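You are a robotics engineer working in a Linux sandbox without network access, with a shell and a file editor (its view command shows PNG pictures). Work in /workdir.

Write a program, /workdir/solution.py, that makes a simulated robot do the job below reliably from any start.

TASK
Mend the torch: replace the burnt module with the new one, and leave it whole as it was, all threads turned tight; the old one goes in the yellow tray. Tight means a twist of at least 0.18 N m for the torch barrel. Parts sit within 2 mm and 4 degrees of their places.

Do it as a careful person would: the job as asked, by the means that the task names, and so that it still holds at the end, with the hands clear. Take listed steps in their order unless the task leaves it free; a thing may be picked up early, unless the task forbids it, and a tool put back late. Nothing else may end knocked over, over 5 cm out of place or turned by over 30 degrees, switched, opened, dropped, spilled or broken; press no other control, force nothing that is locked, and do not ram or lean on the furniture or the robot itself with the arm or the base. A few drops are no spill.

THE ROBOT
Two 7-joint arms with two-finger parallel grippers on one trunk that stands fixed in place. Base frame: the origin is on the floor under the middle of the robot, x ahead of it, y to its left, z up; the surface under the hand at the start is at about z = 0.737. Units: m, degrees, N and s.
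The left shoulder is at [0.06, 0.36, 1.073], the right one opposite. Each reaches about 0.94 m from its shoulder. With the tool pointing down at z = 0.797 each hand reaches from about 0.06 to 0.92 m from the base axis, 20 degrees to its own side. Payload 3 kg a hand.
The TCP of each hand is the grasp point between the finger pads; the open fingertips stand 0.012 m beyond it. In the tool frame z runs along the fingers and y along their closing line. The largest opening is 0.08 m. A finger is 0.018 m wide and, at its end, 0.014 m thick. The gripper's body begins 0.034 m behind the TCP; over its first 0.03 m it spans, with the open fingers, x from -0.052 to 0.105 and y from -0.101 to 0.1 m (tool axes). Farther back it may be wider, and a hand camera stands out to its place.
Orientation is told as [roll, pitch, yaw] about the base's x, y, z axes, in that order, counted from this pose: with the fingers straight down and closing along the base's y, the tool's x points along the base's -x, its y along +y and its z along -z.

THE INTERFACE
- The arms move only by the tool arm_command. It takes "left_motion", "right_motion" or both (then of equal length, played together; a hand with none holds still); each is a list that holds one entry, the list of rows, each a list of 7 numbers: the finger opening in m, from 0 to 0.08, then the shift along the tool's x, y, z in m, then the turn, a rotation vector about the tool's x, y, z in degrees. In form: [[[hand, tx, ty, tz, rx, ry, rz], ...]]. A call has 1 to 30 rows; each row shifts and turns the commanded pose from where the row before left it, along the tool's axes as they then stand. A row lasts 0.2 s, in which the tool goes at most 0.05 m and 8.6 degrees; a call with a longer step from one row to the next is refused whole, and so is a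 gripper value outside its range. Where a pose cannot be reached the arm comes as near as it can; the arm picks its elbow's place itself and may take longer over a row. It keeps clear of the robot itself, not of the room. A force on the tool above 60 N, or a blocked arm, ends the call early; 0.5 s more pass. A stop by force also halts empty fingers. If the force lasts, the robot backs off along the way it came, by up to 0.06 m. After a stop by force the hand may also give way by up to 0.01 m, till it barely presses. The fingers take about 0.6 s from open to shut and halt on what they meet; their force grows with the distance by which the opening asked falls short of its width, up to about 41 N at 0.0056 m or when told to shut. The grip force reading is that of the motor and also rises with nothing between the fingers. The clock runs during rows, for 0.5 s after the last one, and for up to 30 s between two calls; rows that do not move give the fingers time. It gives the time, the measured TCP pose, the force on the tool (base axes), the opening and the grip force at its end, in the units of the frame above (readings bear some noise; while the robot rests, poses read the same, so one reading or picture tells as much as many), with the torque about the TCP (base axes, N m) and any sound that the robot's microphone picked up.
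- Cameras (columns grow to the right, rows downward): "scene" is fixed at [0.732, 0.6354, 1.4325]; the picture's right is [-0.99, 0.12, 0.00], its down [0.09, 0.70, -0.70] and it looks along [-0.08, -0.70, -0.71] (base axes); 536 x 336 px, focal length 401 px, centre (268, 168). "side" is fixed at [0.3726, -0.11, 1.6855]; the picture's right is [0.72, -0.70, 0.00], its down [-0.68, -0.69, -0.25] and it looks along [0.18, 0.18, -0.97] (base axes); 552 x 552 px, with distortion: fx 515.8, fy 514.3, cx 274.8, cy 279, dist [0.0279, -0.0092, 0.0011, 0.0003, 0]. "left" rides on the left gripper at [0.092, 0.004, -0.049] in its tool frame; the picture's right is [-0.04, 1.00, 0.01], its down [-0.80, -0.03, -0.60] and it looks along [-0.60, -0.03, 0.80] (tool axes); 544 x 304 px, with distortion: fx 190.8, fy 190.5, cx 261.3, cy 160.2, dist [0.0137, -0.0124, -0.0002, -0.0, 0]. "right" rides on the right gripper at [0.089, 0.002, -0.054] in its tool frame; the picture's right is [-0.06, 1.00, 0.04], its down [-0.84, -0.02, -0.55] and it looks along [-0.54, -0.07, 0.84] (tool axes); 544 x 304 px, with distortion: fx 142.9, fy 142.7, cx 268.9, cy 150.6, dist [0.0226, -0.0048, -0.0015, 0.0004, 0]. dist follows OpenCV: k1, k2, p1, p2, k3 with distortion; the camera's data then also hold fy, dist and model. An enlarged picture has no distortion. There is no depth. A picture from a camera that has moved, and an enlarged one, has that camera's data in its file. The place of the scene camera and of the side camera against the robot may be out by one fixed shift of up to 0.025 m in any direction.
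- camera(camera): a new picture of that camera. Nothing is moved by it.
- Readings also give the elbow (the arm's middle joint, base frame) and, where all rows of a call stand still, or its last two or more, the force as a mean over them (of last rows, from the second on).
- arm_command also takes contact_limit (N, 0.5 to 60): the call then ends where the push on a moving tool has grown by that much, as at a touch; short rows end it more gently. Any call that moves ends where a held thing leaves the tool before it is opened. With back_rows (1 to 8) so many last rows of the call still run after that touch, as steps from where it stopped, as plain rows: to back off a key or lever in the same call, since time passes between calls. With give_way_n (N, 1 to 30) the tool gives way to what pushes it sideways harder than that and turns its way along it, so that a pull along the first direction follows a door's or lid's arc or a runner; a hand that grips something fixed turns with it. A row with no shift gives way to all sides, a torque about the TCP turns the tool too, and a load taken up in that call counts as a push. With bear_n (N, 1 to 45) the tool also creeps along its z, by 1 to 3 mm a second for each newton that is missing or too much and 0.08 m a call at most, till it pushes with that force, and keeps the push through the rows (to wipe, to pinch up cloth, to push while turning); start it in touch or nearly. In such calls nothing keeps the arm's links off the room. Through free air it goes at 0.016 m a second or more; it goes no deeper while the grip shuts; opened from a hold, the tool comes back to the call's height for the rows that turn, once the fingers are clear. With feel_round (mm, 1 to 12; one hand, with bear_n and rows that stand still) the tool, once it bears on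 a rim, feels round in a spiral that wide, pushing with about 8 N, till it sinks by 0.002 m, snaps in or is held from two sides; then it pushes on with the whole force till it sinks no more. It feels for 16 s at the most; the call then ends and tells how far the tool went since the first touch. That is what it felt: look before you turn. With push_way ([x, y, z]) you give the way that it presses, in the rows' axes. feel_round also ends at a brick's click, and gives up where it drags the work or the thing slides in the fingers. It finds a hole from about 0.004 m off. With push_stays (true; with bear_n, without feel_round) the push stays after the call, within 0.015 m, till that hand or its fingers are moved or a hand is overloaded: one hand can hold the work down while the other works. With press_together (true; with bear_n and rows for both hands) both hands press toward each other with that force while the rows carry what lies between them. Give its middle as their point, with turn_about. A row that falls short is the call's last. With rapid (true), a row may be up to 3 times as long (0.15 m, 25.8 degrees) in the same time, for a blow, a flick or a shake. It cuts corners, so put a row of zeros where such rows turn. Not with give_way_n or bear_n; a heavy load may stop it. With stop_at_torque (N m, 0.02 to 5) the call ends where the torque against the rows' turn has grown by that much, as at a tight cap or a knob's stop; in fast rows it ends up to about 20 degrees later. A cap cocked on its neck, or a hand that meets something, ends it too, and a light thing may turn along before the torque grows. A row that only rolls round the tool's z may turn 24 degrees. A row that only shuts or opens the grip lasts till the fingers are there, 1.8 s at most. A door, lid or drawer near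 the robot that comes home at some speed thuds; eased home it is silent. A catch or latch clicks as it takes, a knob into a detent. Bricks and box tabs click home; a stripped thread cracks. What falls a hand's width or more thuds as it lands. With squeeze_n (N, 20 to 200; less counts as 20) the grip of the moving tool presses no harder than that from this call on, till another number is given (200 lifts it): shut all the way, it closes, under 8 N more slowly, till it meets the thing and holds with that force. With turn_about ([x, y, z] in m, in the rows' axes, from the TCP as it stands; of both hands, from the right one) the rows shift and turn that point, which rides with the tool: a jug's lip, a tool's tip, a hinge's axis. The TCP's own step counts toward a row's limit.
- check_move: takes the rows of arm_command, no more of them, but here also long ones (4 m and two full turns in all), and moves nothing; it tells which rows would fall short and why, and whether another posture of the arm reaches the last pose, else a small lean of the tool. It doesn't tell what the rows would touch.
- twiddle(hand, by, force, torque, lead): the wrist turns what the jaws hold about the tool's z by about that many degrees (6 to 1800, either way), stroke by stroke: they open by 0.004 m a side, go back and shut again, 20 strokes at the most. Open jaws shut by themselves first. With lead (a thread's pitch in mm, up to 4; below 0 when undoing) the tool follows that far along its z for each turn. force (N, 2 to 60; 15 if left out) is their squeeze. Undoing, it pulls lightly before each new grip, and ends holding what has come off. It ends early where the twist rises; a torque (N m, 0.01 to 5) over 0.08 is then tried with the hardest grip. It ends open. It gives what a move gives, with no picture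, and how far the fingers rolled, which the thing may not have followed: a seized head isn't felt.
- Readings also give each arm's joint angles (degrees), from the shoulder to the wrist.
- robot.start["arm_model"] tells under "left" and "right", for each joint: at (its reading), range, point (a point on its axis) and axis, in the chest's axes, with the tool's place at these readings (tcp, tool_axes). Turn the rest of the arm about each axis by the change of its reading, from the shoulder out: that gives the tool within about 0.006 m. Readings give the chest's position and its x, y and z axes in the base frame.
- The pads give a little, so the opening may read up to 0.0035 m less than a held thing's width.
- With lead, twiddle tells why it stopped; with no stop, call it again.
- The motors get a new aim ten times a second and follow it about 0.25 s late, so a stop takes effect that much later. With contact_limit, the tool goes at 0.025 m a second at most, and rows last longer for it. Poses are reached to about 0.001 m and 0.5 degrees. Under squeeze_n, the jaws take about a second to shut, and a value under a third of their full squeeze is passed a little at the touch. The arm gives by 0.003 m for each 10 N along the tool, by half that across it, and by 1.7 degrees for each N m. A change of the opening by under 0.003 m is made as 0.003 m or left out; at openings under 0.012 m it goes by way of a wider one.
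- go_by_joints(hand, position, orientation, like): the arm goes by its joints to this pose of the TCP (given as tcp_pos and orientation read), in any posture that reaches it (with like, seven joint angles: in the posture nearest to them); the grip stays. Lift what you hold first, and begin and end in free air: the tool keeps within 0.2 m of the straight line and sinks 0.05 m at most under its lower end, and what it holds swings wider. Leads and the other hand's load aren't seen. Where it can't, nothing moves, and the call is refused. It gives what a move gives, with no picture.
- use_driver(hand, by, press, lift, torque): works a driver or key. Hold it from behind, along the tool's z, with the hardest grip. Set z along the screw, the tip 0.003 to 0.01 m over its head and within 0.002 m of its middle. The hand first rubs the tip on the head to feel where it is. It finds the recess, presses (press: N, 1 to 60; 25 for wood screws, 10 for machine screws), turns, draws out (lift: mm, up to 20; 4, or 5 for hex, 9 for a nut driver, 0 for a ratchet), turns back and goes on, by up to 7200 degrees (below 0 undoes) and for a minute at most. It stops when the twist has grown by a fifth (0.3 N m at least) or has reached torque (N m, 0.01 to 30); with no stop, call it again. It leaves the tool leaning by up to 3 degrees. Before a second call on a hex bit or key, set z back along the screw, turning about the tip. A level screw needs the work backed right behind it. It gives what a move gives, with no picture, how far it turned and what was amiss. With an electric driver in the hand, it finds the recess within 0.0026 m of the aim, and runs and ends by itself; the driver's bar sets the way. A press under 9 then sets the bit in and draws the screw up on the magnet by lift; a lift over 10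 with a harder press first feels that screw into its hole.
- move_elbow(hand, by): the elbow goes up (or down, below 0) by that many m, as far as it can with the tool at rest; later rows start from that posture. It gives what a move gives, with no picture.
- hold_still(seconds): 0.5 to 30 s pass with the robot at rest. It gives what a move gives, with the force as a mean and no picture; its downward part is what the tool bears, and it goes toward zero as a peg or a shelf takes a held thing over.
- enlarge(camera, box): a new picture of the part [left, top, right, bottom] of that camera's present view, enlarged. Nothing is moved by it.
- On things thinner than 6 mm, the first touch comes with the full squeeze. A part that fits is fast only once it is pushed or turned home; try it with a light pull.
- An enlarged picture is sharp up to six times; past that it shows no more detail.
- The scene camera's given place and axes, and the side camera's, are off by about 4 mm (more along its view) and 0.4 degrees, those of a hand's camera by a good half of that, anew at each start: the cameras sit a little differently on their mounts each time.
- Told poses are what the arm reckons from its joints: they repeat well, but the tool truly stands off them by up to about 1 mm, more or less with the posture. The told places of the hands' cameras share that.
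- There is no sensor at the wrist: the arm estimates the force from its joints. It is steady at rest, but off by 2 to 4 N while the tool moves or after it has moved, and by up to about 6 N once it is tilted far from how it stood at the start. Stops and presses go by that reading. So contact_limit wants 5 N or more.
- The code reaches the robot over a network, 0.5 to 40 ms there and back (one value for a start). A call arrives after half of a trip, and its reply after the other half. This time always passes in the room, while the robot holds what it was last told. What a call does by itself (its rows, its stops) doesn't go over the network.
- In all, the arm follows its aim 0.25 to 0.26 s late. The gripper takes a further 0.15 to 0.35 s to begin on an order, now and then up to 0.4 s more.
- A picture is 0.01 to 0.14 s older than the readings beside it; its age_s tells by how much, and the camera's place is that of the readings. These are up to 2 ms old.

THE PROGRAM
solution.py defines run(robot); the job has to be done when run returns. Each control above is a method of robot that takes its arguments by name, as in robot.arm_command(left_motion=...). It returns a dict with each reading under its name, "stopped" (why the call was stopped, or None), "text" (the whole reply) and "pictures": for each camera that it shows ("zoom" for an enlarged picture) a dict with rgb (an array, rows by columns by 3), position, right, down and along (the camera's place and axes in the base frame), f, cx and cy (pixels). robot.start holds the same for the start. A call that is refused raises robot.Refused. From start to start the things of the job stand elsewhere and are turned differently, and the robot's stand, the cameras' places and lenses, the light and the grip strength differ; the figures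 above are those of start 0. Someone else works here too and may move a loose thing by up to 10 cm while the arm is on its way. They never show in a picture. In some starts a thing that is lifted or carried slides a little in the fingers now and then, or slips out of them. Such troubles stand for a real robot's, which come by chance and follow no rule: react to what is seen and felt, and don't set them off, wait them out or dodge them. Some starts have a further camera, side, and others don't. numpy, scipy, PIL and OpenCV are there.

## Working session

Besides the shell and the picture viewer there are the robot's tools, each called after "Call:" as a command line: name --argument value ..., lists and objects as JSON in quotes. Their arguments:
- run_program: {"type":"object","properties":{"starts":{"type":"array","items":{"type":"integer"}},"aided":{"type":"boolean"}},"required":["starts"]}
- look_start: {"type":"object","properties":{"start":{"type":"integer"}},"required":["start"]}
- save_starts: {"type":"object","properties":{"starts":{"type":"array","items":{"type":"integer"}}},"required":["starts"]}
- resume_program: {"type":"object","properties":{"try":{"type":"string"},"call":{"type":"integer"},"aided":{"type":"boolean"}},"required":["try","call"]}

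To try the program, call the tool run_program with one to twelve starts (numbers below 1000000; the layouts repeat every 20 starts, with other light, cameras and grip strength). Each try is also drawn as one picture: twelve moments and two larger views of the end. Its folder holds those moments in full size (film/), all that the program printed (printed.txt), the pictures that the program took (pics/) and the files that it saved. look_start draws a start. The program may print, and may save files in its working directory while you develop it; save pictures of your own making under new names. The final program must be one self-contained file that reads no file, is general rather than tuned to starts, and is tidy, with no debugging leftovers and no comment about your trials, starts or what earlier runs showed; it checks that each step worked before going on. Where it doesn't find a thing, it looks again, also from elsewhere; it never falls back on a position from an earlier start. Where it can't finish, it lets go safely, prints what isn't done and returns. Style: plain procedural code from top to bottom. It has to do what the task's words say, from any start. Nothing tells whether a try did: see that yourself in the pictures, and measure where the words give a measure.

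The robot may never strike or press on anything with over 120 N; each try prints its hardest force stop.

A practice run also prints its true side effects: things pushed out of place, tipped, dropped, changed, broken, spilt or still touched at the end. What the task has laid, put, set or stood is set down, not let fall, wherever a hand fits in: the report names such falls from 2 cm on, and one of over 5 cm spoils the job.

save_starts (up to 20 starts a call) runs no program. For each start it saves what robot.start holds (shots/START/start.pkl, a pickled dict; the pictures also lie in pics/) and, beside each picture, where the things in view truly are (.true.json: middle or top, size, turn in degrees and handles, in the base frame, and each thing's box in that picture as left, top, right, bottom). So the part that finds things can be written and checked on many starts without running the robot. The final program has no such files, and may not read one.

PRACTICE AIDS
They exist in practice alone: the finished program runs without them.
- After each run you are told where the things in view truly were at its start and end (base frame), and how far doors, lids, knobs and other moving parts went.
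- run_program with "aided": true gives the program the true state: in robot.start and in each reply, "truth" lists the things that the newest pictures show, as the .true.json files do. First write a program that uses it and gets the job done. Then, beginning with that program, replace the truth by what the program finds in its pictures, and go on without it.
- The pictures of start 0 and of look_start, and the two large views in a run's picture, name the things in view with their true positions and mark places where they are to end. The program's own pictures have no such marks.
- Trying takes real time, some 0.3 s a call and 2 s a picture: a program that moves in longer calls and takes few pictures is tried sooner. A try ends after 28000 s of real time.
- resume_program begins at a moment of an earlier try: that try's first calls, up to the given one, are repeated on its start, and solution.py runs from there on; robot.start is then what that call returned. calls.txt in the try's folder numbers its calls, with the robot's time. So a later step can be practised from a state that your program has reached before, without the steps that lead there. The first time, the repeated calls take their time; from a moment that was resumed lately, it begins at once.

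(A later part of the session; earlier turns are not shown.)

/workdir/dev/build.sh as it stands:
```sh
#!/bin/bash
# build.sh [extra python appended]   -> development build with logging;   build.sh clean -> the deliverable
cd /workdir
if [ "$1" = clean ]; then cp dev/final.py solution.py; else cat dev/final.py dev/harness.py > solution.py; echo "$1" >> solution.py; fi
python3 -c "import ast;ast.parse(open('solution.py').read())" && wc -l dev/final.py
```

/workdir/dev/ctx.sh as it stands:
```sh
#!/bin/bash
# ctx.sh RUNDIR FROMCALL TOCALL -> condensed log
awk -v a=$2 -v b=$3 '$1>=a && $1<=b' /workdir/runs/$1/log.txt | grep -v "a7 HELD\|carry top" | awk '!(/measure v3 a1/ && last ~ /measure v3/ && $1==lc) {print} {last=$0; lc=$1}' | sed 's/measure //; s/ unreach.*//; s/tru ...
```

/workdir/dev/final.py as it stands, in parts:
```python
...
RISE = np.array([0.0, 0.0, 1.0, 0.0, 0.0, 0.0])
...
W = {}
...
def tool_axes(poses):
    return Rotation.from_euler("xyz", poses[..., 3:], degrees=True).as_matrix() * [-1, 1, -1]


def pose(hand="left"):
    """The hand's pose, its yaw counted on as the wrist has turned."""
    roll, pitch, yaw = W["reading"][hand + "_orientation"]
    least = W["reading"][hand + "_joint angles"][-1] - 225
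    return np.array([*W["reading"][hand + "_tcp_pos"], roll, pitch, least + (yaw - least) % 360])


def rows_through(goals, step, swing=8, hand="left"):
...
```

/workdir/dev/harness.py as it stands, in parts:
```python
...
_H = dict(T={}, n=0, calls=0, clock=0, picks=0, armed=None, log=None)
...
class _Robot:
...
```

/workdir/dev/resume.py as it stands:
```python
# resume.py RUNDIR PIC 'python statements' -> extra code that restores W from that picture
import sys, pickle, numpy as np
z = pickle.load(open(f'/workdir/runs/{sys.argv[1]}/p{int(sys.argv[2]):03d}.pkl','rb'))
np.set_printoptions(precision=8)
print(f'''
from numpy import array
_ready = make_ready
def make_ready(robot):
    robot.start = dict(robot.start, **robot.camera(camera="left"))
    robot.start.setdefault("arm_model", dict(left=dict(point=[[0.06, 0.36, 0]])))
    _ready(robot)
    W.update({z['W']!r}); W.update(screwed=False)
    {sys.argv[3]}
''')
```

Call:
run_program --starts '[24,27,28,3,19,47,52,58,63,73]' --aided true

```text
start 24: the program ran to its end; ended at 528 s after 335 calls; force stops 0; side effects: none; picture: runs/044_start24/film.png
truly, at the start (base frame, m): new module middle [0.39, -0.236, 0.744], turned -28.0 degrees; torch reflector middle [0.463, 0.007, 0.804], turned -97.0 degrees; torch lens middle [0.463, 0.007, 0.819], turned -97.0 degrees; torch barrel middle [0.463, 0.007, 0.8], turned -97.0 degrees; burnt module middle [0.463, 0.007, 0.786], turned -97.0 degrees; yellow tray top [0.354, -0.073, 0.735], turned 146.0 degrees; tumbler middle [0.562, 0.355, 0.777], turned -140.0 degrees; flat brown box lid flap middle [0.408, -0.376, 0.732], turned to 0.0 degrees (shut 90.0, open 0.0); flat brown box lid middle [0.398, -0.469, 0.732], turned to 0.0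 degrees (shut 90.0, open 0.0); flat brown box right lid wing middle [0.506, -0.479, 0.732], turned to 0.0 degrees (shut 90.0, open 0.0); leaflet middle [0.636, -0.039, 0.863], turned -96.0 degrees; flat brown box left lid wing middle [0.29, -0.453, 0.732], turned to 0.0 degrees (shut 90.0, open 0.0); yellow tray middle [0.354, -0.073, 0.742], turned 146.0 degrees; torch case middle [0.463, 0.007, 0.758], turned -97.0 degrees; tea jar middle [0.736, -0.394, 0.781], turned -27.0 degrees; flat brown box back wall middle [0.386, -0.566, 0.732], turned to -0.0 degrees (shut 90.0, open 0.0)
truly, at the end (base frame, m): new module middle [0.463, 0.007, 0.786], turned 2.0 degrees; torch reflector middle [0.463, 0.008, 0.804], turned -110.0 degrees; torch lens middle [0.463, 0.007, 0.819], turned -110.0 degrees; torch barrel middle [0.463, 0.007, 0.8], turned -74.0 degrees; burnt module middle [0.36, -0.075, 0.748], turned -57.0 degrees; yellow tray top [0.354, -0.073, 0.735], turned 146.0 degrees; leaflet middle [0.636, -0.039, 0.863], turned -96.0 degrees; torch case middle [0.463, 0.007, 0.758], turned -96.0 degrees; yellow tray middle [0.354, -0.073, 0.742], turned 146.0 degrees; flat brown box back wall middle [0.386, -0.566, 0.732], turned to -0.0 degrees (shut 90.0, open 0.0); flat brown box left back ear middle [0.269, -0.553, 0.732], turned to 0.0 degrees (shut 90.0, open 0.0); flat brown box lid middle [0.398, -0.469, 0.732], turned to 0.0 degrees (shut 90.0, open 0.0); flat brown box middle [0.374, -0.669, 0.732], turned -7.0 degrees; flat brown box left lid wing middle [0.29, -0.453, 0.732], turned to 0.0 degrees (shut 90.0, open 0.0); flat brown box left side middle [0.257, -0.655, 0.732], turned to 0.0 degrees (shut 90.0, open 0.0); flat brown box right back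 ear middle [0.503, -0.581, 0.732], turned to 0.0 degrees (shut 90.0, open 0.0)
truly, parts that move: flat brown box lid flap turns from 90 (shut) to 0 (open) degrees: 0 at the start, 0 to 0 on the way, 0 at the end; flat brown box lid turns from 90 (shut) to 0 (open) degrees: 0 at the start, 0 to 0 on the way, 0 at the end; flat brown box right lid wing turns from 90 (shut) to 0 (open) degrees: 0 at the start, 0 to 0 on the way, 0 at the end; flat brown box left lid wing turns from 90 (shut) to 0 (open) degrees: 0 at the start, 0 to 0 on the way, 0 at the end; flat brown box back wall turns from 90 (shut) to 0 (open) degrees: -0 at the start, -0 to -0 on the way, -0 at the end; flat brown box right back ear turns from 90 (shut) to 0 (open) degrees: 0 at the start, 0 to 0 on the way, 0 at the end; flat brown box right side turns from 90 (shut) to 0 (open) degrees: 0 at the start, 0 to 0 on the way, 0 at the end; wire turns from 0 (shut) to 80 (open) degrees: -0 at the start, -0 to -0 on the way, -0 at the end
The torch is mended and the burnt module is in the tray.

start 27: the program ran to its end; ended at 869 s after 524 calls; force stops 0; side effects: none; picture: runs/044_start27/film.png
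truly, at the start (base frame, m): new module middle [0.644, -0.107, 0.762], turned 35.0 degrees; torch reflector middle [0.684, 0.092, 0.829], turned -97.0 degrees; torch lens middle [0.684, 0.091, 0.847], turned -97.0 degrees; torch barrel middle [0.684, 0.091, 0.824], turned -97.0 degrees; burnt module middle [0.684, 0.092, 0.809], turned -97.0 degrees; yellow tray top [0.554, -0.093, 0.751], turned 86.0 degrees; tumbler middle [0.558, 0.177, 0.793], turned 6.0 degrees; torch case middle [0.684, 0.091, 0.778], turned -97.0 degrees; yellow tray middle [0.554, -0.093, 0.758], turned 86.0 degrees; flat brown box lid flap middle [0.629, -0.292, 0.748], turned to 0.0 degrees (shut 90.0, open 0.0); flat brown box left lid wing middle [0.511, -0.369, 0.748], turned to 0.0 degrees (shut 90.0, open 0.0); flat brown box lid middle [0.619, -0.385, 0.748], turned to 0.0 degrees (shut 90.0, open 0.0); red lock peg middle [0.652, 0.463, 0.768], turned -97.0 degrees; leaflet middle [0.851, 0.03, 0.879], turned -91.0 degrees; plastic cup middle [0.846, -0.326, 0.812], turned 73.0 degrees; thick yellow wire middle [0.654, 0.491, 0.777], turned -97.0 degrees
truly, at the end (base frame, m): new module middle [0.684, 0.091, 0.809], turned 29.0 degrees; torch reflector middle [0.684, 0.091, 0.829], turned 81.0 degrees; torch lens middle [0.684, 0.092, 0.847], turned 57.0 degrees; torch barrel middle [0.684, 0.092, 0.824], turned 27.0 degrees; burnt module middle [0.553, -0.09, 0.766], turned 99.0 degrees; yellow tray top [0.554, -0.093, 0.751], turned 86.0 degrees; leaflet middle [0.851, 0.03, 0.879], turned -91.0 degrees; torch case middle [0.684, 0.092, 0.778], turned -96.0 degrees; tumbler middle [0.558, 0.177, 0.793], turned 6.0 degrees; flat brown box left side middle [0.478, -0.571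, 0.748], turned to 0.0 degrees (shut 90.0, open 0.0); flat brown box left front ear middle [0.466, -0.676, 0.748], turned to -0.0 degrees (shut 90.0, open 0.0); flat brown box left back ear middle [0.49, -0.469, 0.748], turned to 0.0 degrees (shut 90.0, open 0.0); yellow tray middle [0.554, -0.093, 0.758], turned 86.0 degrees; flat brown box middle [0.595, -0.584, 0.748], turned -7.0 degrees; flat brown box left lid wing middle [0.511, -0.369, 0.748], turned to 0.0 degrees (shut 90.0, open 0.0)
truly, parts that move: flat brown box lid flap turns from 90 (shut) to 0 (open) degrees: 0 at the start, 0 to 0 on the way, 0 at the end; flat brown box left lid wing turns from 90 (shut) to 0 (open) degrees: 0 at the start, 0 to 0 on the way, 0 at the end; flat brown box lid turns from 90 (shut) to 0 (open) degrees: 0 at the start, 0 to 0 on the way, 0 at the end; flat brown box left side turns from 90 (shut) to 0 (open) degrees: 0 at the start, 0 to 0 on the way, 0 at the end; flat brown box left front ear turns from 90 (shut) to 0 (open) degrees: -0 at the start, -0 to -0 on the way, -0 at the end; flat brown box left back ear turns from 90 (shut) to 0 (open) degrees: 0 at the start, 0 to 0 on the way, 0 at the end; wire turns from 0 (shut) to 80 (open) degrees: 0 at the start, 0 to 0 on the way, 0 at the end; wire turns from 0 (shut) to 80 (open) degrees: 0 at the start, 0 to 0 on the way, 0 at the end
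Trouble: the optics met nothing to stand on
The torch is mended and the burnt module is in the tray.

start 28: the program ran to its end; ended at 561 s after 424 calls; force stops 0; side effects: none; picture: runs/044_start28/film.png
truly, at the start (base frame, m): new module middle [0.431, -0.017, 0.76], turned 180.0 degrees; torch reflector middle [0.442, 0.073, 0.823], turned -89.0 degrees; torch lens middle [0.442, 0.073, 0.84], turned -89.0 degrees; torch barrel middle [0.442, 0.073, 0.819], turned -89.0 degrees; burnt module middle [0.442, 0.073, 0.804], turned -89.0 degrees; yellow tray top [0.327, -0.07, 0.751], turned -44.0 degrees; tumbler middle [0.612, -0.284, 0.793], turned -13.0 degrees; flat brown box right lid wing middle [0.547, -0.404, 0.748], turned to 0.0 degrees (shut 90.0, open 0.0); flat brown box lid flap middle [0.438, -0.314, 0.748], turned to 0.0 degrees (shut 90.0, open 0.0); red lock peg middle [0.363, 0.436, 0.768], turned -89.0 degrees; leaflet middle [0.709, 0.043, 0.879], turned -92.0 degrees; flat brown box lid middle [0.439, -0.408, 0.748], turned to 0.0 degrees (shut 90.0, open 0.0); flat brown box right back ear middle [0.558, -0.505, 0.748], turned to 0.0 degrees (shut 90.0, open 0.0); torch case middle [0.442, 0.073, 0.776], turned -89.0 degrees; flat brown box back wall middle [0.44, -0.506, 0.748], turned to -0.0 degrees (shut 90.0, open 0.0); flat brown box left lid wing middle [0.33, -0.406, 0.748], turned to 0.0 degrees (shut 90.0, open 0.0)
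truly, at the end (base frame, m): new module middle [0.443, 0.073, 0.804], turned -105.0 degrees; torch reflector middle [0.297, -0.206, 0.76], turned -72.0 degrees; torch lens middle [0.428, 0.245, 0.756], turned 166.0 degrees; torch barrel middle [0.323, 0.073, 0.777], turned -64.0 degrees; burnt module middle [0.329, -0.07, 0.764], turned -20.0 degrees; yellow tray top [0.327, -0.07, 0.751], turned -44.0 degrees; yellow tray middle [0.327, -0.07, 0.757], turned -44.0 degrees; flat brown box lid flap middle [0.438, -0.314, 0.748], turned to 0.0 degrees (shut 90.0, open 0.0); flat brown box left lid wing middle [0.33, -0.406, 0.748], turned to 0.0 degrees (shut 90.0, open 0.0); flat brown box lid middle [0.439, -0.408, 0.748], turned to 0.0 degrees (shut 90.0, open 0.0); flat brown box left back ear middle [0.322, -0.508, 0.748], turned to 0.0 degrees (shut 90.0, open 0.0); tumbler middle [0.612, -0.284, 0.793], turned -13.0 degrees; flat brown box right lid wing middle [0.547, -0.404, 0.748], turned to 0.0 degrees (shut 90.0, open 0.0); torch case middle [0.443, 0.073, 0.776], turned -89.0 degrees; flat brown box back wall middle [0.44, -0.506, 0.748], turned to -0.0 degrees (shut 90.0, open 0.0); flat brown box left side middle [0.323, -0.611, 0.748], turned to 0.0 degrees (shut 90.0, open 0.0)
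truly, parts that move: flat brown box right lid wing turns from 90 (shut) to 0 (open) degrees: 0 at the start, 0 to 0 on the way, 0 at the end; flat brown box lid flap turns from 90 (shut) to 0 (open) degrees: 0 at the start, 0 to 0 on the way, 0 at the end; flat brown box lid turns from 90 (shut) to 0 (open) degrees: 0 at the start, 0 to 0 on the way, 0 at the end; flat brown box right back ear turns from 90 (shut) to 0 (open) degrees: 0 at the start, 0 to 0 on the way, 0 at the end; flat brown box back wall turns from 90 (shut) to 0 (open) degrees: -0 at the start, -0 to -0 on the way, -0 at the end; flat brown box left lid wing turns from 90 (shut) to 0 (open) degrees: 0 at the start, 0 to 0 on the way, 0 at the end; flat brown box left side turns from 90 (shut) to 0 (open) degrees: 0 at the start, 0 to 0 on the way, 0 at the end; flat brown box left back ear turns from 90 (shut) to 0 (open) degrees: 0 at the start, 0 to 0 on the way, 0 at the end
Trouble: stopped in row 8 (left hand): the held thing left the tool; the comman
Trouble: the arm fell short of its goal
Trouble: the arm fell short of its goal
Trouble: the arm fell short of its goal
Trouble: the arm fell short of its goal
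Trouble: the arm fell short of its goal
Trouble: the arm fell short of its goal
Trouble: the arm fell short of its goal
Trouble: the arm fell short of its goal
Trouble: the arm fell short of its goal
Trouble: the arm fell short of its goal
Trouble: the arm fell short of its goal
Trouble: the arm fell short of its goal
Trouble: the arm fell short of its goal
Trouble: the arm fell short of its goal
Trouble: the arm fell short of its goal
Trouble: the arm fell short of its goal
Trouble: the arm fell short of its goal
Trouble: the arm fell short of its goal
Not done: the torch is not closed tight over the new module.
Not done: the reflector was not seen in its place.
Not done: the lens was not seen in its place.
Trouble: the arm fell short of its goal

start 3: the program ran to its end; ended at 485 s after 316 calls; force stops 0; side effects: none; picture: runs/044_start3/film.png
truly, at the start (base frame, m): new module middle [0.508, -0.08, 0.748], turned 92.0 degrees; torch reflector middle [0.516, 0.059, 0.809], turned -90.0 degrees; torch lens middle [0.516, 0.059, 0.826], turned -90.0 degrees; torch barrel middle [0.516, 0.059, 0.805], turned -90.0 degrees; burnt module middle [0.516, 0.059, 0.791], turned -90.0 degrees; yellow tray top [0.41, 0.055, 0.738], turned 113.0 degrees; tumbler middle [0.515, 0.282, 0.78], turned -13.0 degrees; tea jar middle [0.752, -0.348, 0.785], turned -133.0 degrees; leaflet middle [0.701, 0.019, 0.867], turned -98.0 degrees; flat brown box lid flap middle [0.504, -0.328, 0.736], turned to 0.0 degrees (shut 90.0, open 0.0); torch case middle [0.516, 0.059, 0.763], turned -90.0 degrees; flat brown box right lid wing middle [0.612, -0.419, 0.736], turned to 0.0 degrees (shut 90.0, open 0.0); flat brown box lid middle [0.504,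 -0.422, 0.736], turned to 0.0 degrees (shut 90.0, open 0.0); yellow tray middle [0.41, 0.055, 0.744], turned 113.0 degrees; flat brown box left lid wing middle [0.396, -0.418, 0.736], turned to 0.0 degrees (shut 90.0, open 0.0); flat brown box right back ear middle [0.621, -0.521, 0.736], turned to 0.0 degrees (shut 90.0, open 0.0)
truly, at the end (base frame, m): new module middle [0.516, 0.058, 0.791], turned 104.0 degrees; torch reflector middle [0.516, 0.059, 0.809], turned -89.0 degrees; torch lens middle [0.516, 0.059, 0.826], turned -89.0 degrees; torch barrel middle [0.516, 0.059, 0.805], turned 37.0 degrees; burnt module middle [0.405, 0.054, 0.751], turned -52.0 degrees; yellow tray top [0.41, 0.055, 0.738], turned 113.0 degrees; torch case middle [0.516, 0.059, 0.763], turned -90.0 degrees; leaflet middle [0.701, 0.019, 0.867], turned -98.0 degrees; yellow tray middle [0.41, 0.055, 0.744], turned 113.0 degrees; tumbler middle [0.515, 0.282, 0.78], turned -13.0 degrees; flat brown box left back ear middle [0.386, -0.52, 0.736], turned to 0.0 degrees (shut 90.0, open 0.0); flat brown box left side middle [0.385, -0.622, 0.736], turned to 0.0 degrees (shut 90.0, open 0.0); flat brown box left lid wing middle [0.396, -0.418, 0.736], turned to 0.0 degrees (shut 90.0, open 0.0); flat brown box back wall middle [0.504, -0.52, 0.736], turned to -0.0 degrees (shut 90.0, open 0.0); flat brown box middle [0.503, -0.623, 0.736], turned 0.0 degrees; flat brown box left front ear middle [0.385, -0.728, 0.736], turned to -0.0 degrees (shut 90.0, open 0.0)
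truly, parts that move: flat brown box lid flap turns from 90 (shut) to 0 (open) degrees: 0 at the start, 0 to 0 on the way, 0 at the end; flat brown box right lid wing turns from 90 (shut) to 0 (open) degrees: 0 at the start, 0 to 0 on the way, 0 at the end; flat brown box lid turns from 90 (shut) to 0 (open) degrees: 0 at the start, 0 to 0 on the way, 0 at the end; flat brown box left lid wing turns from 90 (shut) to 0 (open) degrees: 0 at the start, 0 to 0 on the way, 0 at the end; flat brown box right back ear turns from 90 (shut) to 0 (open) degrees: 0 at the start, 0 to 0 on the way, 0 at the end; flat brown box left back ear turns from 90 (shut) to 0 (open) degrees: 0 at the start, 0 to 0 on the way, 0 at the end; flat brown box left side turns from 90 (shut) to 0 (open) degrees: 0 at the start, 0 to 0 on the way, 0 at the end; flat brown box back wall turns from 90 (shut) to 0 (open) degrees: -0 at the start, -0 to -0 on the way, -0 at the end
The torch is mended and the burnt module is in the tray.

start 19: the program ran to its end; ended at 806 s after 494 calls; force stops 0; side effects: none; picture: runs/044_start19/film.png
truly, at the start (base frame, m): new module middle [0.563, 0.101, 0.761], turned -128.0 degrees; torch reflector middle [0.505, 0.113, 0.825], turned -95.0 degrees; torch lens middle [0.505, 0.113, 0.842], turned -95.0 degrees; torch barrel middle [0.505, 0.113, 0.823], turned -40.0 degrees; yellow tray top [0.364, 0.063, 0.751], turned -97.0 degrees; wire middle [0.464, 0.514, 0.832], turned to -0.0 degrees (shut 0.0, open 80.0); wire middle [0.466, 0.54, 0.832], turned to -0.0 degrees (shut 0.0, open 80.0); wire middle [0.468, 0.566, 0.832], turned to -0.0 degrees (shut 0.0, open 80.0); wire middle [0.47, 0.592, 0.832], turned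 to -0.0 degrees (shut 0.0, open 80.0); wire middle [0.468, 0.566, 0.81], turned to 0.0 degrees (shut 0.0, open 80.0); tumbler middle [0.586, 0.504, 0.793], turned 122.0 degrees; thick yellow wire middle [0.462, 0.514, 0.775], turned -95.0 degrees; red lock peg middle [0.46, 0.488, 0.767], turned -95.0 degrees; wire middle [0.47, 0.592, 0.81], turned to 0.0 degrees (shut 0.0, open 80.0); wire middle [0.472, 0.618, 0.832], turned to -0.0 degrees (shut 0.0, open 80.0); thick grey wire middle [0.464, 0.54, 0.775], turned -95.0 degrees
truly, at the end (base frame, m): new module middle [0.505, 0.114, 0.806], turned 7.0 degrees; torch reflector middle [0.505, 0.114, 0.825], turned -20.0 degrees; torch lens middle [0.505, 0.114, 0.842], turned -21.0 degrees; torch barrel middle [0.505, 0.114, 0.82], turned -142.0 degrees; burnt module middle [0.364, 0.065, 0.765], turned -101.0 degrees; yellow tray top [0.365, 0.063, 0.751], turned -97.0 degrees; torch case middle [0.505, 0.114, 0.776], turned -94.0 degrees; leaflet middle [0.745, 0.119, 0.879], turned -88.0 degrees; yellow tray middle [0.365, 0.063, 0.759], turned -97.0 degrees; flat brown box left side middle [0.323, -0.556, 0.748], turned to 0.0 degrees (shut 90.0, open 0.0); flat brown box middle [0.441, -0.565, 0.748], turned -5.0 degrees; flat brown box left back ear middle [0.331, -0.454, 0.748], turned to 0.0 degrees (shut 90.0, open 0.0); flat brown box left front ear middle [0.315, -0.661, 0.748], turned to -0.0 degrees (shut 90.0, open 0.0); flat brown box front wall middle [0.433, -0.668, 0.748], turned to -0.0 degrees (shut 90.0, open 0.0); flat brown box back wall middle [0.449, -0.462, 0.748], turned to -0.0 degrees (shut 90.0, open 0.0); flat brown box wall top middle [0.431, -0.693, 0.748], turned to -0.0 degrees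 (shut 90.0, open 0.0)
truly, parts that move: wire turns from 0 (shut) to 80 (open) degrees: -0 at the start, -0 to -0 on the way, -0 at the end; wire turns from 0 (shut) to 80 (open) degrees: -0 at the start, -0 to -0 on the way, -0 at the end; wire turns from 0 (shut) to 80 (open) degrees: -0 at the start, -0 to -0 on the way, -0 at the end; wire turns from 0 (shut) to 80 (open) degrees: -0 at the start, -0 to -0 on the way, -0 at the end; wire turns from 0 (shut) to 80 (open) degrees: 0 at the start, 0 to 0 on the way, 0 at the end; wire turns from 0 (shut) to 80 (open) degrees: 0 at the start, 0 to 0 on the way, 0 at the end; wire turns from 0 (shut) to 80 (open) degrees: -0 at the start, -0 to -0 on the way, -0 at the end; flat brown box left side turns from 90 (shut) to 0 (open) degrees: 0 at the start, 0 to 0 on the way, 0 at the end
Trouble: stopped in row 6 (left hand): the held thing left the tool; the comman
The torch is mended and the burnt module is in the tray.

start 47: the program ran to its end; ended at 550 s after 335 calls; force stops 0; side effects: none; picture: runs/044_start47/film.png
truly, at the start (base frame, m): new module middle [0.644, -0.107, 0.762], turned 35.0 degrees; torch reflector middle [0.684, 0.092, 0.829], turned -97.0 degrees; torch lens middle [0.684, 0.091, 0.847], turned -97.0 degrees; torch barrel middle [0.684, 0.091, 0.824], turned -97.0 degrees; yellow tray top [0.554, -0.093, 0.751], turned 86.0 degrees; tumbler middle [0.558, 0.177, 0.793], turned 6.0 degrees; yellow tray middle [0.554, -0.093, 0.758], turned 86.0 degrees; torch case middle [0.684, 0.091, 0.778], turned -97.0 degrees; flat brown box lid flap middle [0.629, -0.292, 0.748], turned to 0.0 degrees (shut 90.0, open 0.0); wire middle [0.652, 0.491,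 0.838], turned to 0.0 degrees (shut 0.0, open 80.0); flat brown box left lid wing middle [0.511, -0.369, 0.748], turned to 0.0 degrees (shut 90.0, open 0.0); red lock peg middle [0.652, 0.463, 0.768], turned -97.0 degrees; wire middle [0.655, 0.519, 0.838], turned to 0.0 degrees (shut 0.0, open 80.0); flat brown box lid middle [0.619, -0.385, 0.748], turned to 0.0 degrees (shut 90.0, open 0.0); thick yellow wire middle [0.654, 0.491, 0.777], turned -97.0 degrees; wire middle [0.659, 0.546, 0.838], turned to 0.0 degrees (shut 0.0, open 80.0)
truly, at the end (base frame, m): new module middle [0.684, 0.092, 0.809], turned 26.0 degrees; torch reflector middle [0.684, 0.091, 0.829], turned -176.0 degrees; torch lens middle [0.685, 0.091, 0.847], turned -176.0 degrees; torch barrel middle [0.684, 0.091, 0.824], turned -80.0 degrees; burnt module middle [0.555, -0.091, 0.766], turned -99.0 degrees; yellow tray top [0.554, -0.093, 0.751], turned 86.0 degrees; leaflet middle [0.851, 0.03, 0.879], turned -91.0 degrees; torch case middle [0.684, 0.091, 0.778], turned -96.0 degrees; tumbler middle [0.558, 0.177, 0.793], turned 6.0 degrees; flat brown box left side middle [0.478, -0.571, 0.748], turned to 0.0 degrees (shut 90.0, open 0.0); flat brown box left front ear middle [0.466, -0.676, 0.748], turned to -0.0 degrees (shut 90.0, open 0.0); flat brown box left back ear middle [0.49, -0.469, 0.748], turned to 0.0 degrees (shut 90.0, open 0.0); yellow tray middle [0.554, -0.093, 0.758], turned 86.0 degrees; flat brown box middle [0.595, -0.584, 0.748], turned -7.0 degrees; flat brown box left lid wing middle [0.511, -0.369, 0.748], turned to 0.0 degrees (shut 90.0, open 0.0)
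truly, parts that move: flat brown box lid flap turns from 90 (shut) to 0 (open) degrees: 0 at the start, 0 to 0 on the way, 0 at the end; wire turns from 0 (shut) to 80 (open) degrees: 0 at the start, 0 to 0 on the way, 0 at the end; flat brown box left lid wing turns from 90 (shut) to 0 (open) degrees: 0 at the start, 0 to 0 on the way, 0 at the end; wire turns from 0 (shut) to 80 (open) degrees: 0 at the start, 0 to 0 on the way, 0 at the end; flat brown box lid turns from 90 (shut) to 0 (open) degrees: 0 at the start, 0 to 0 on the way, 0 at the end; wire turns from 0 (shut) to 80 (open) degrees: 0 at the start, 0 to 0 on the way, 0 at the end; flat brown box left side turns from 90 (shut) to 0 (open) degrees: 0 at the start, 0 to 0 on the way, 0 at the end; flat brown box left front ear turns from 90 (shut) to 0 (open) degrees: -0 at the start, -0 to -0 on the way, -0 at the end
The torch is mended and the burnt module is in the tray.

start 52: the program ran to its end; ended at 639 s after 407 calls; force stops 0; side effects: none; picture: runs/044_start52/film.png
truly, at the start (base frame, m): new module middle [0.288, 0.059, 0.745], turned 120.0 degrees; torch reflector middle [0.445, 0.007, 0.805], turned -90.0 degrees; torch lens middle [0.445, 0.007, 0.821], turned -90.0 degrees; torch barrel middle [0.445, 0.007, 0.801], turned -90.0 degrees; burnt module middle [0.445, 0.007, 0.787], turned -90.0 degrees; yellow tray top [0.492, -0.102, 0.736], turned -175.0 degrees; green tea tin middle [0.746, 0.379, 0.787], turned 143.0 degrees; flat brown box lid flap middle [0.436, -0.38, 0.734], turned to 0.0 degrees (shut 90.0, open 0.0); wire middle [0.371, 0.401, 0.822], turned to -0.0 degrees (shut 0.0, open 80.0); flat brown box right lid wing middle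 [0.545, -0.47, 0.734], turned to 0.0 degrees (shut 90.0, open 0.0); wire middle [0.371, 0.428, 0.822], turned to -0.0 degrees (shut 0.0, open 80.0); wire middle [0.37, 0.401, 0.799], turned to -0.0 degrees (shut 0.0, open 80.0); wire middle [0.371, 0.456, 0.822], turned to -0.0 degrees (shut 0.0, open 80.0); yellow tray middle [0.492, -0.102, 0.744], turned -175.0 degrees; wire middle [0.37, 0.428, 0.799], turned to -0.0 degrees (shut 0.0, open 80.0); flat brown box lid middle [0.436, -0.473, 0.734], turned to 0.0 degrees (shut 90.0, open 0.0)
truly, at the end (base frame, m): new module middle [0.445, 0.007, 0.787], turned 117.0 degrees; torch reflector middle [0.445, 0.007, 0.805], turned -95.0 degrees; torch lens middle [0.445, 0.007, 0.821], turned -97.0 degrees; torch barrel middle [0.445, 0.007, 0.801], turned 6.0 degrees; burnt module middle [0.494, -0.105, 0.75], turned -173.0 degrees; yellow tray top [0.492, -0.102, 0.736], turned -175.0 degrees; torch case middle [0.445, 0.007, 0.76], turned -89.0 degrees; leaflet middle [0.675, -0.016, 0.865], turned -93.0 degrees; yellow tray middle [0.492, -0.102, 0.744], turned -175.0 degrees; flat brown box left back ear middle [0.319, -0.572, 0.734], turned to 0.0 degrees (shut 90.0, open 0.0); flat brown box back wall middle [0.437, -0.571, 0.734], turned to -0.0 degrees (shut 90.0, open 0.0); flat brown box left lid wing middle [0.328, -0.471, 0.734], turned to 0.0 degrees (shut 90.0, open 0.0); flat brown box lid middle [0.436, -0.473, 0.734], turned to 0.0 degrees (shut 90.0, open 0.0); flat brown box left side middle [0.319, -0.675, 0.734], turned to 0.0 degrees (shut 90.0, open 0.0); flat brown box middle [0.437, -0.675, 0.734], turned 0.0 degrees; flat brown box right back ear middle [0.555, -0.572, 0.734], turned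 to 0.0 degrees (shut 90.0, open 0.0)
truly, parts that move: flat brown box lid flap turns from 90 (shut) to 0 (open) degrees: 0 at the start, 0 to 0 on the way, 0 at the end; wire turns from 0 (shut) to 80 (open) degrees: -0 at the start, -0 to -0 on the way, -0 at the end; flat brown box right lid wing turns from 90 (shut) to 0 (open) degrees: 0 at the start, 0 to 0 on the way, 0 at the end; wire turns from 0 (shut) to 80 (open) degrees: -0 at the start, -0 to -0 on the way, -0 at the end; wire turns from 0 (shut) to 80 (open) degrees: -0 at the start, -0 to -0 on the way, -0 at the end; wire turns from 0 (shut) to 80 (open) degrees: -0 at the start, -0 to -0 on the way, -0 at the end; wire turns from 0 (shut) to 80 (open) degrees: -0 at the start, -0 to -0 on the way, -0 at the end; flat brown box lid turns from 90 (shut) to 0 (open) degrees: 0 at the start, 0 to 0 on the way, 0 at the end
Trouble: the new module is not where it was
The torch is mended and the burnt module is in the tray.

start 58: the program ran to its end; ended at 478 s after 312 calls; force stops 0; side effects: none; picture: runs/044_start58/film.png
truly, at the start (base frame, m): new module middle [0.36, 0.011, 0.746], turned -154.0 degrees; torch reflector middle [0.474, 0.114, 0.813], turned -96.0 degrees; torch lens middle [0.474, 0.114, 0.83], turned -96.0 degrees; torch barrel middle [0.474, 0.114, 0.809], turned 69.0 degrees; yellow tray top [0.462, -0.034, 0.736], turned -69.0 degrees; wire middle [0.435, 0.516, 0.817], turned to 0.0 degrees (shut 0.0, open 80.0); wire middle [0.436, 0.516, 0.795], turned to 0.0 degrees (shut 0.0, open 80.0); red lock peg middle [0.435, 0.49, 0.752], turned -96.0 degrees; thick yellow wire middle [0.437, 0.516, 0.76], turned -96.0 degrees; torch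 case middle [0.474, 0.114, 0.762], turned -96.0 degrees; yellow tray middle [0.462, -0.034, 0.743], turned -69.0 degrees; thick grey wire middle [0.439, 0.542, 0.76], turned -96.0 degrees; thick orange wire middle [0.442, 0.568, 0.76], turned -96.0 degrees; thick black wire middle [0.444, 0.593, 0.76], turned -96.0 degrees; thick blue wire middle [0.447, 0.619, 0.76], turned -96.0 degrees; leaflet middle [0.688, 0.08, 0.865], turned -99.0 degrees
truly, at the end (base frame, m): new module middle [0.474, 0.114, 0.793], turned -161.0 degrees; torch reflector middle [0.474, 0.114, 0.813], turned -106.0 degrees; torch lens middle [0.474, 0.114, 0.83], turned -106.0 degrees; torch barrel middle [0.474, 0.114, 0.808], turned -150.0 degrees; burnt module middle [0.46, -0.035, 0.75], turned -37.0 degrees; yellow tray top [0.462, -0.034, 0.736], turned -69.0 degrees; torch case middle [0.474, 0.114, 0.762], turned -95.0 degrees; leaflet middle [0.688, 0.08, 0.865], turned -99.0 degrees; yellow tray middle [0.462, -0.034, 0.743], turned -69.0 degrees; flat brown box middle [0.398, -0.563, 0.733], turned -6.0 degrees; flat brown box left side middle [0.281, -0.552, 0.733], turned to 0.0 degrees (shut 90.0, open 0.0); flat brown box back wall middle [0.408, -0.46, 0.733], turned to -0.0 degrees (shut 90.0, open 0.0); flat brown box front wall middle [0.388, -0.666, 0.733], turned to -0.0 degrees (shut 90.0, open 0.0); flat brown box left back ear middle [0.291, -0.45, 0.733], turned to 0.0 degrees (shut 90.0, open 0.0); flat brown box left front ear middle [0.271, -0.657, 0.733], turned to -0.0 degrees (shut 90.0, open 0.0); flat brown box wall top middle [0.386, -0.691, 0.733], turned to -0.0 degrees (shut 90.0, open 0.0)
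truly, parts that move: wire turns from 0 (shut) to 80 (open) degrees: 0 at the start, 0 to 0 on the way, 0 at the end; wire turns from 0 (shut) to 80 (open) degrees: 0 at the start, 0 to 0 on the way, 0 at the end; flat brown box left side turns from 90 (shut) to 0 (open) degrees: 0 at the start, 0 to 0 on the way, 0 at the end; flat brown box back wall turns from 90 (shut) to 0 (open) degrees: -0 at the start, -0 to -0 on the way, -0 at the end; flat brown box front wall turns from 90 (shut) to 0 (open) degrees: -0 at the start, -0 to -0 on the way, -0 at the end; flat brown box left back ear turns from 90 (shut) to 0 (open) degrees: 0 at the start, 0 to 0 on the way, 0 at the end; flat brown box left front ear turns from 90 (shut) to 0 (open) degrees: -0 at the start, -0 to -0 on the way, -0 at the end; flat brown box wall top turns from 90 (shut) to 0 (open) degrees: -0 at the start, -0 to -0 on the way, -0 at the end
The torch is mended and the burnt module is in the tray.

start 63: the program ran to its end; ended at 499 s after 323 calls; force stops 0; side effects: none; picture: runs/044_start63/film.png
truly, at the start (base frame, m): new module middle [0.508, -0.08, 0.748], turned 92.0 degrees; torch reflector middle [0.516, 0.059, 0.809], turned -90.0 degrees; torch lens middle [0.516, 0.059, 0.826], turned -90.0 degrees; torch barrel middle [0.516, 0.059, 0.805], turned -90.0 degrees; burnt module middle [0.516, 0.059, 0.791], turned -90.0 degrees; yellow tray top [0.41, 0.055, 0.738], turned 113.0 degrees; tumbler middle [0.515, 0.282, 0.78], turned -13.0 degrees; wire middle [0.446, 0.453, 0.823], turned to -0.0 degrees (shut 0.0, open 80.0); wire middle [0.445, 0.453, 0.8], turned to -0.0 degrees (shut 0.0, open 80.0); wire middle [0.446, 0.48, 0.823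], turned to -0.0 degrees (shut 0.0, open 80.0); torch case middle [0.516, 0.059, 0.763], turned -90.0 degrees; leaflet middle [0.701, 0.019, 0.867], turned -98.0 degrees; tea jar middle [0.752, -0.348, 0.785], turned -133.0 degrees; red lock peg middle [0.443, 0.426, 0.755], turned -90.0 degrees; wire middle [0.445, 0.48, 0.8], turned to -0.0 degrees (shut 0.0, open 80.0); thick yellow wire middle [0.444, 0.453, 0.763], turned -90.0 degrees
truly, at the end (base frame, m): new module middle [0.516, 0.059, 0.791], turned 48.0 degrees; torch reflector middle [0.516, 0.06, 0.809], turned -128.0 degrees; torch lens middle [0.516, 0.06, 0.826], turned -126.0 degrees; torch barrel middle [0.516, 0.059, 0.805], turned 15.0 degrees; burnt module middle [0.405, 0.056, 0.751], turned -52.0 degrees; yellow tray top [0.41, 0.055, 0.738], turned 113.0 degrees; torch case middle [0.516, 0.059, 0.763], turned -90.0 degrees; leaflet middle [0.701, 0.019, 0.867], turned -98.0 degrees; yellow tray middle [0.41, 0.055, 0.744], turned 113.0 degrees; tumbler middle [0.515, 0.282, 0.78], turned -13.0 degrees; flat brown box left back ear middle [0.386, -0.52, 0.736], turned to 0.0 degrees (shut 90.0, open 0.0); flat brown box left side middle [0.385, -0.622, 0.736], turned to 0.0 degrees (shut 90.0, open 0.0); flat brown box left lid wing middle [0.396, -0.418, 0.736], turned to 0.0 degrees (shut 90.0, open 0.0); flat brown box back wall middle [0.504, -0.52, 0.736], turned to -0.0 degrees (shut 90.0, open 0.0); flat brown box middle [0.503, -0.623, 0.736], turned 0.0 degrees; flat brown box left front ear middle [0.385, -0.728, 0.736], turned to -0.0 degrees (shut 90.0, open 0.0)
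truly, parts that move: wire turns from 0 (shut) to 80 (open) degrees: -0 at the start, -0 to -0 on the way, -0 at the end; wire turns from 0 (shut) to 80 (open) degrees: -0 at the start, -0 to -0 on the way, -0 at the end; wire turns from 0 (shut) to 80 (open) degrees: -0 at the start, -0 to -0 on the way, -0 at the end; wire turns from 0 (shut) to 80 (open) degrees: -0 at the start, -0 to -0 on the way, -0 at the end; wire turns from 0 (shut) to 80 (open) degrees: -0 at the start, -0 to -0 on the way, -0 at the end; flat brown box left lid wing turns from 90 (shut) to 0 (open) degrees: 0 at the start, 0 to 0 on the way, 0 at the end; flat brown box back wall turns from 90 (shut) to 0 (open) degrees: -0 at the start, -0 to -0 on the way, -0 at the end; flat brown box lid turns from 90 (shut) to 0 (open) degrees: 0 at the start, 0 to 0 on the way, 0 at the end
The torch is mended and the burnt module is in the tray.

start 73: the program ran to its end; ended at 492 s after 309 calls; force stops 0; side effects: none; picture: runs/044_start73/film.png
truly, at the start (base frame, m): new module middle [0.316, -0.109, 0.762], turned 145.0 degrees; torch reflector middle [0.44, 0.042, 0.831], turned -95.0 degrees; torch lens middle [0.44, 0.042, 0.849], turned -95.0 degrees; torch barrel middle [0.44, 0.042, 0.827], turned -95.0 degrees; burnt module middle [0.44, 0.042, 0.811], turned -95.0 degrees; yellow tray top [0.442, -0.125, 0.751], turned 131.0 degrees; leaflet middle [0.697, 0.0, 0.88], turned -100.0 degrees; torch case middle [0.44, 0.042, 0.779], turned -95.0 degrees; red lock peg middle [0.399, 0.411, 0.769], turned -95.0 degrees; flat brown box right lid wing middle [0.495, -0.442, 0.749], turned to 0.0 degrees (shut 90.0, open 0.0); flat brown box lid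 flap middle [0.395, -0.342, 0.749], turned to 0.0 degrees (shut 90.0, open 0.0); yellow tray middle [0.442, -0.125, 0.759], turned 131.0 degrees; flat brown box lid middle [0.387, -0.435, 0.749], turned to 0.0 degrees (shut 90.0, open 0.0); flat brown box right back ear middle [0.495, -0.544, 0.749], turned to 0.0 degrees (shut 90.0, open 0.0); thick black wire middle [0.408, 0.525, 0.778], turned -95.0 degrees
truly, at the end (base frame, m): new module middle [0.441, 0.043, 0.811], turned 153.0 degrees; torch reflector middle [0.441, 0.043, 0.831], turned -116.0 degrees; torch lens middle [0.441, 0.044, 0.849], turned -116.0 degrees; torch barrel middle [0.44, 0.042, 0.827], turned 35.0 degrees; burnt module middle [0.446, -0.125, 0.766], turned -33.0 degrees; yellow tray top [0.442, -0.125, 0.751], turned 131.0 degrees; torch case middle [0.44, 0.042, 0.779], turned -95.0 degrees; leaflet middle [0.697, 0.0, 0.88], turned -100.0 degrees; flat brown box back wall middle [0.378, -0.533, 0.749], turned to -0.0 degrees (shut 90.0, open 0.0); yellow tray middle [0.442, -0.125, 0.759], turned 131.0 degrees; flat brown box middle [0.369, -0.636, 0.749], turned -5.0 degrees; flat brown box left back ear middle [0.26, -0.523, 0.749], turned to 0.0 degrees (shut 90.0, open 0.0); flat brown box left side middle [0.251, -0.625, 0.749], turned to 0.0 degrees (shut 90.0, open 0.0); flat brown box lid middle [0.387, -0.435, 0.749], turned to 0.0 degrees (shut 90.0, open 0.0); flat brown box right back ear middle [0.495, -0.544, 0.749], turned to 0.0 degrees (shut 90.0, open 0.0); flat brown box right side middle [0.486, -0.646, 0.749], turned to 0.0 degrees (shut 90.0, open 0.0)
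truly, parts that move: flat brown box right lid wing turns from 90 (shut) to 0 (open) degrees: 0 at the start, 0 to 0 on the way, 0 at the end; flat brown box lid flap turns from 90 (shut) to 0 (open) degrees: 0 at the start, 0 to 0 on the way, 0 at the end; flat brown box lid turns from 90 (shut) to 0 (open) degrees: 0 at the start, 0 to 0 on the way, 0 at the end; flat brown box right back ear turns from 90 (shut) to 0 (open) degrees: 0 at the start, 0 to 0 on the way, 0 at the end; flat brown box back wall turns from 90 (shut) to 0 (open) degrees: -0 at the start, -0 to -0 on the way, -0 at the end; flat brown box left back ear turns from 90 (shut) to 0 (open) degrees: 0 at the start, 0 to 0 on the way, 0 at the end; flat brown box left side turns from 90 (shut) to 0 (open) degrees: 0 at the start, 0 to 0 on the way, 0 at the end; flat brown box right side turns from 90 (shut) to 0 (open) degrees: 0 at the start, 0 to 0 on the way, 0 at the end
The torch is mended and the burnt module is in the tray.
```

```bash
cd /workdir; grep -n "PRINT" runs/044_start28/log.txt | head -4; dev/ctx.sh 044_start28 240 410 | cut -c1-190 | tail -42; tail -25 runs/044_start28/calls.txt | tr '\n' ';'
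```

```text
97: 261  326.7 p066 PRINT Trouble: stopped in row 8 (left hand): the held thing left the tool; the commanded pose is now the measured one
149: 397  540.6 p109 PRINT Trouble: the arm fell short of its goal
150: 399  542.4 p109 PRINT Trouble: the arm fell short of its goal
151: 400  543.1 p109 PRINT Trouble: the arm fell short of its goal
 314 p081 v3 a1 burnt module sup 0.69 at [329.5 -69.7 18.8] tilt 0.8 | err [0.5 0.3 1.6] tt 0 
 314 p081 sweep optics 21865x1 [443.0 71.0 89.0]:0.30 [435.0 243.0 14.0]:0.24 [443.0 68.0 109.0]:0.24 [465.0 26.0 14.0]:0.21 
 321 p084 v3 a1 optics sup 0.06 at [448.7 77.9 80.4] tilt 3.1 home [5.8 4.8 3.6] | err [-9.3 -81.1 60.2] tt 90 
 321 p084 v3 a300 optics sup 0.11 at [434.1 85.6 74.3] tilt 141.6 | err [-23.9 -73.4 54.1] tt 90 (4s)
 321 p084 sweep optics 21440x16 [433.0 251.0 21.0]:0.36 [460.0 161.0 21.0]:0.34 [460.0 158.0 21.0]:0.34 [428.0 238.0 21.0]:0.31 (6s)
 329 p087 v3 a1 optics sup 0.33 at [428.1 244.9 26.6] tilt 179.6 | err [-29.9 85.9 6.3] tt 90 
 329 p087 v3 a300 optics sup 0.30 at [429.0 244.8 26.9] tilt 175.9 | err [-29.0 85.8 6.7] tt 90 (4s)
 336 p090 v3 a1 optics sup 0.11 at [458.6 158.8 20.4] tilt 90.4 | err [0.6 -0.2 0.2] tt 90 
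 336 p090 v3 a300 optics sup 0.14 at [460.8 151.2 11.7] tilt 145.4 | err [2.8 -7.8 -8.5] tt 90 (4s)
 336 p090 sweep optics 26667x17 [443.0 61.0 85.0]:0.33 [439.0 81.0 53.0]:0.32 [463.0 145.0 37.0]:0.31 [447.0 81.0 53.0]:0.31 (7s)
 343 p093 v3 a1 optics sup 0.06 at [451.9 71.0 56.9] tilt 178.4 home [8.9 -2.2 -19.9] | err [-6.1 -88.0 36.7] tt 90 
 343 p093 v3 a300 optics sup 0.18 at [441.9 72.0 49.9] tilt 147.5 home [-1.1 -1.1 -26.9] | err [-16.1 -87.0 29.7] tt 90 (3s)
 351 p096 v3 a1 optics sup 0.07 at [454.8 160.9 23.5] tilt 88.3 | err [-3.2 1.9 3.3] tt 90 
 351 p096 v3 a300 optics sup 0.13 at [456.4 163.4 26.1] tilt 146.6 | err [-1.6 4.4 5.9] tt 90 (4s)
 351 p096 sweep lens 43305x1 [430.0 246.0 9.0]:0.41 [445.0 78.0 89.0]:0.30 [443.0 68.0 107.0]:0.27 [473.0 28.0 9.0]:0.25 
 359 p099 v3 a1 lens sup 0.44 at [428.3 245.4 8.7] tilt 0.6 | err [0.3 0.4 -0.5] tt 180 
 359 p099 v3 a300 lens sup 0.64 at [428.3 245.4 8.9] tilt 179.9 | err [0.3 0.4 -0.4] tt 180 (4s)
 359 p099 sweep reflector 21650x1 [458.0 156.0 14.0]:0.59 [445.0 78.0 72.0]:0.55 [313.0 101.0 14.0]:0.45 [468.0 121.0 14.0]:0.43 
 366 p102 v3 a1 reflector sup 0.20 at [456.1 160.8 24.3] tilt 3.6 | err [-1.9 1.8 4.0] tt 90 
 366 p102 v3 a300 reflector sup 0.65 at [458.3 158.9 21.1] tilt 90.1 | err [0.3 -0.1 0.9] tt 90 (3s)
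 366 p102 sweep new module 21439x1 [443.0 73.0 58.0]:0.92 [443.0 71.0 86.0]:0.55 [478.0 101.0 14.0]:0.41 [435.0 26.0 14.0]:0.39 
 374 p105 v3 a1 new module sup 0.64 at [443.7 73.7 58.4] tilt 0.3 home [0.7 0.5 0.0] | err [0.7 0.7 1.2] tt 0 
 374 p105 trim_map ['barrel', 'burnt module', 'lens', 'reflector', 'new module'] 
 376 p105 best_pose reflector [458.0 159.0 25.0] [0.0 0.0 -94.0]
 378 p106 v1 a1 reflector sup 0.74 at [458.2 158.9 21.3] tilt 90.0 | err [0.2 -0.1 1.1] tt 90 
 380 p107 v1 a1 reflector sup 0.74 at [457.8 158.8 21.2] tilt 90.0 | err [-0.2 -0.2 1.0] tt 90 
 383 p107 shut_on reflector dw -1.3 
 385 p108 v1 a1 HELD reflector sup 0.79 at [457.6 159.2 49.9] tilt 89.9 | err [-0.4 0.2 0.7] tt 90 
 385 p108 check_hold in hand [-0.4 0.0 3.9] lean 89.5 
 389 p108 best_pose reflector [302.0 -190.0 27.0] [0.0 50.0 -100.0]
 392 p109 v1 a1 HELD reflector sup 0.83 at [303.1 -185.9 54.1] tilt 39.2 | err [0.1 -0.9 -0.1] tt 39 
 392 p109 check_hold in hand [-0.1 -0.2 4.3] lean 89.5 
 394 p109 lower high 0.0 F [0.1, 0.6, -1.7] 
 397 p109 PRINT Trouble: the arm fell short of its goal
 399 p109 PRINT Trouble: the arm fell short of its goal
 400 p109 PRINT Trouble: the arm fell short of its goal
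 402 p109 PRINT Trouble: the arm fell short of its goal
 403 p109 PRINT Trouble: the arm fell short of its goal
 405 p109 PRINT Trouble: the arm fell short of its goal
 406 p109 PRINT Trouble: the arm fell short of its goal
 408 p109 PRINT Trouble: the arm fell short of its goal
 409 p109 PRINT Trouble: the arm fell short of its goal
400 543.1 s arm_command;401 544.1 s arm_command;402 544.8 s arm_command;403 545.5 s arm_command;404 546.2 s arm_command;405 546.9 s arm_command;406 547.6 s arm_command;407 548.4 s arm_command;408 549.1 s arm_command;409 549.8 s arm_command;410 550.5 s arm_command;411 551.2 s arm_command;412 552.0 s arm_command;413 552.7 s arm_command;414 553.4 s arm_command;415 554.1 s arm_command;416 554.8 s arm_command;417 555.5 s arm_command;418 556.2 s arm_command;419 557.0 s arm_command;420 557.7 s arm_command;421 558.4 s arm_command;422 559.1 s arm_command;423 559.8 s arm_command;424 560.5 s arm_command;
```

```bash
cd /workdir; dev/ctx.sh 044_start28 246 262 | cut -c1-170; sed -n '388,399p' runs/044_start28/calls.txt | tr '\n' ';'; cat > dev/p_stuck2.py <<'E'
def run(robot):
    _H['log'] = open('log.txt', 'w'); robot = _Robot(robot); make_ready(robot)
    def show(tag):
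        r = W['reading']; print(tag, r['left_tcp_pos'], r['left_orientation'], r['left_joint angles'], r['left_elbow'], r['stopped'], '|', ' '.join(l for l in r['text'].split('\n') if not l.startswith(('left_','right_','chest','clock','truth','truly')))[:400])
    show('start'); W['opening'] = W['reading']['left_grip_width']
    for goal in (pose() - [*(0.035 * tool_axes(pose())[:, 2]), 0, 0, 0], pose() + 0.05 * RISE, pose() + 0.3 * RISE):
        print(robot.check_move(left_motion=[rows_through([goal], 0.03)])['text'][:500])
E
dev/build.sh "$(python3 dev/resume.py 044_start28 109 'pass'; cat dev/p_stuck2.py)"
```

```text
 247 p063 v3 a1 new module sup 0.75 at [443.7 73.5 58.7] tilt 0.1 home [0.8 0.3 0.4] | err [0.7 0.5 1.5] tt 0 
 249 p063 best_pose optics [423.0 213.0 17.0] [0.0 0.0 -65.0]
 251 p064 v1 a1 optics sup 0.83 at [423.5 212.5 14.0] tilt 0.4 | err [0.5 -0.5 0.8] tt 0 
 253 p065 v1 a1 optics sup 0.81 at [422.9 212.7 14.9] tilt 0.5 | err [-0.1 -0.3 1.7] tt 0 
 256 p065 shut_on optics dw -0.4 
 258 p066 v1 a1 HELD optics sup 0.64 at [423.1 212.2 43.0] tilt 1.1 | err [0.1 -0.8 -0.2] tt 0 
 258 p066 check_hold in hand [-0.6 -0.0 2.6] lean -0.2 
 260 p066 best_pose optics [443.0 74.0 80.0] [0.0 -0.0 -20.0]
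 261 p066 STOP row 8 (left hand): the held thing left the tool; the commanded p [0.4405, 0.0941, 0.8515] [0.2, -0.1, -26.4] [-0.3, -0.1, -1.4]
 261 p066 PRINT Trouble: row 8 (left hand): the held thing left the tool; the commanded pose is now the measured one
388 523.6 s check_move;389 523.7 s check_move;390 525.0 s arm_command;391 529.9 s arm_command;392 529.9 s enlarge;393 530.8 s arm_command;394 535.1 s arm_command;395 536.0 s arm_command;396 537.3 s arm_command;397 540.6 s arm_command;398 541.7 s arm_command;399 542.4 s arm_command;1131 dev/final.py
```

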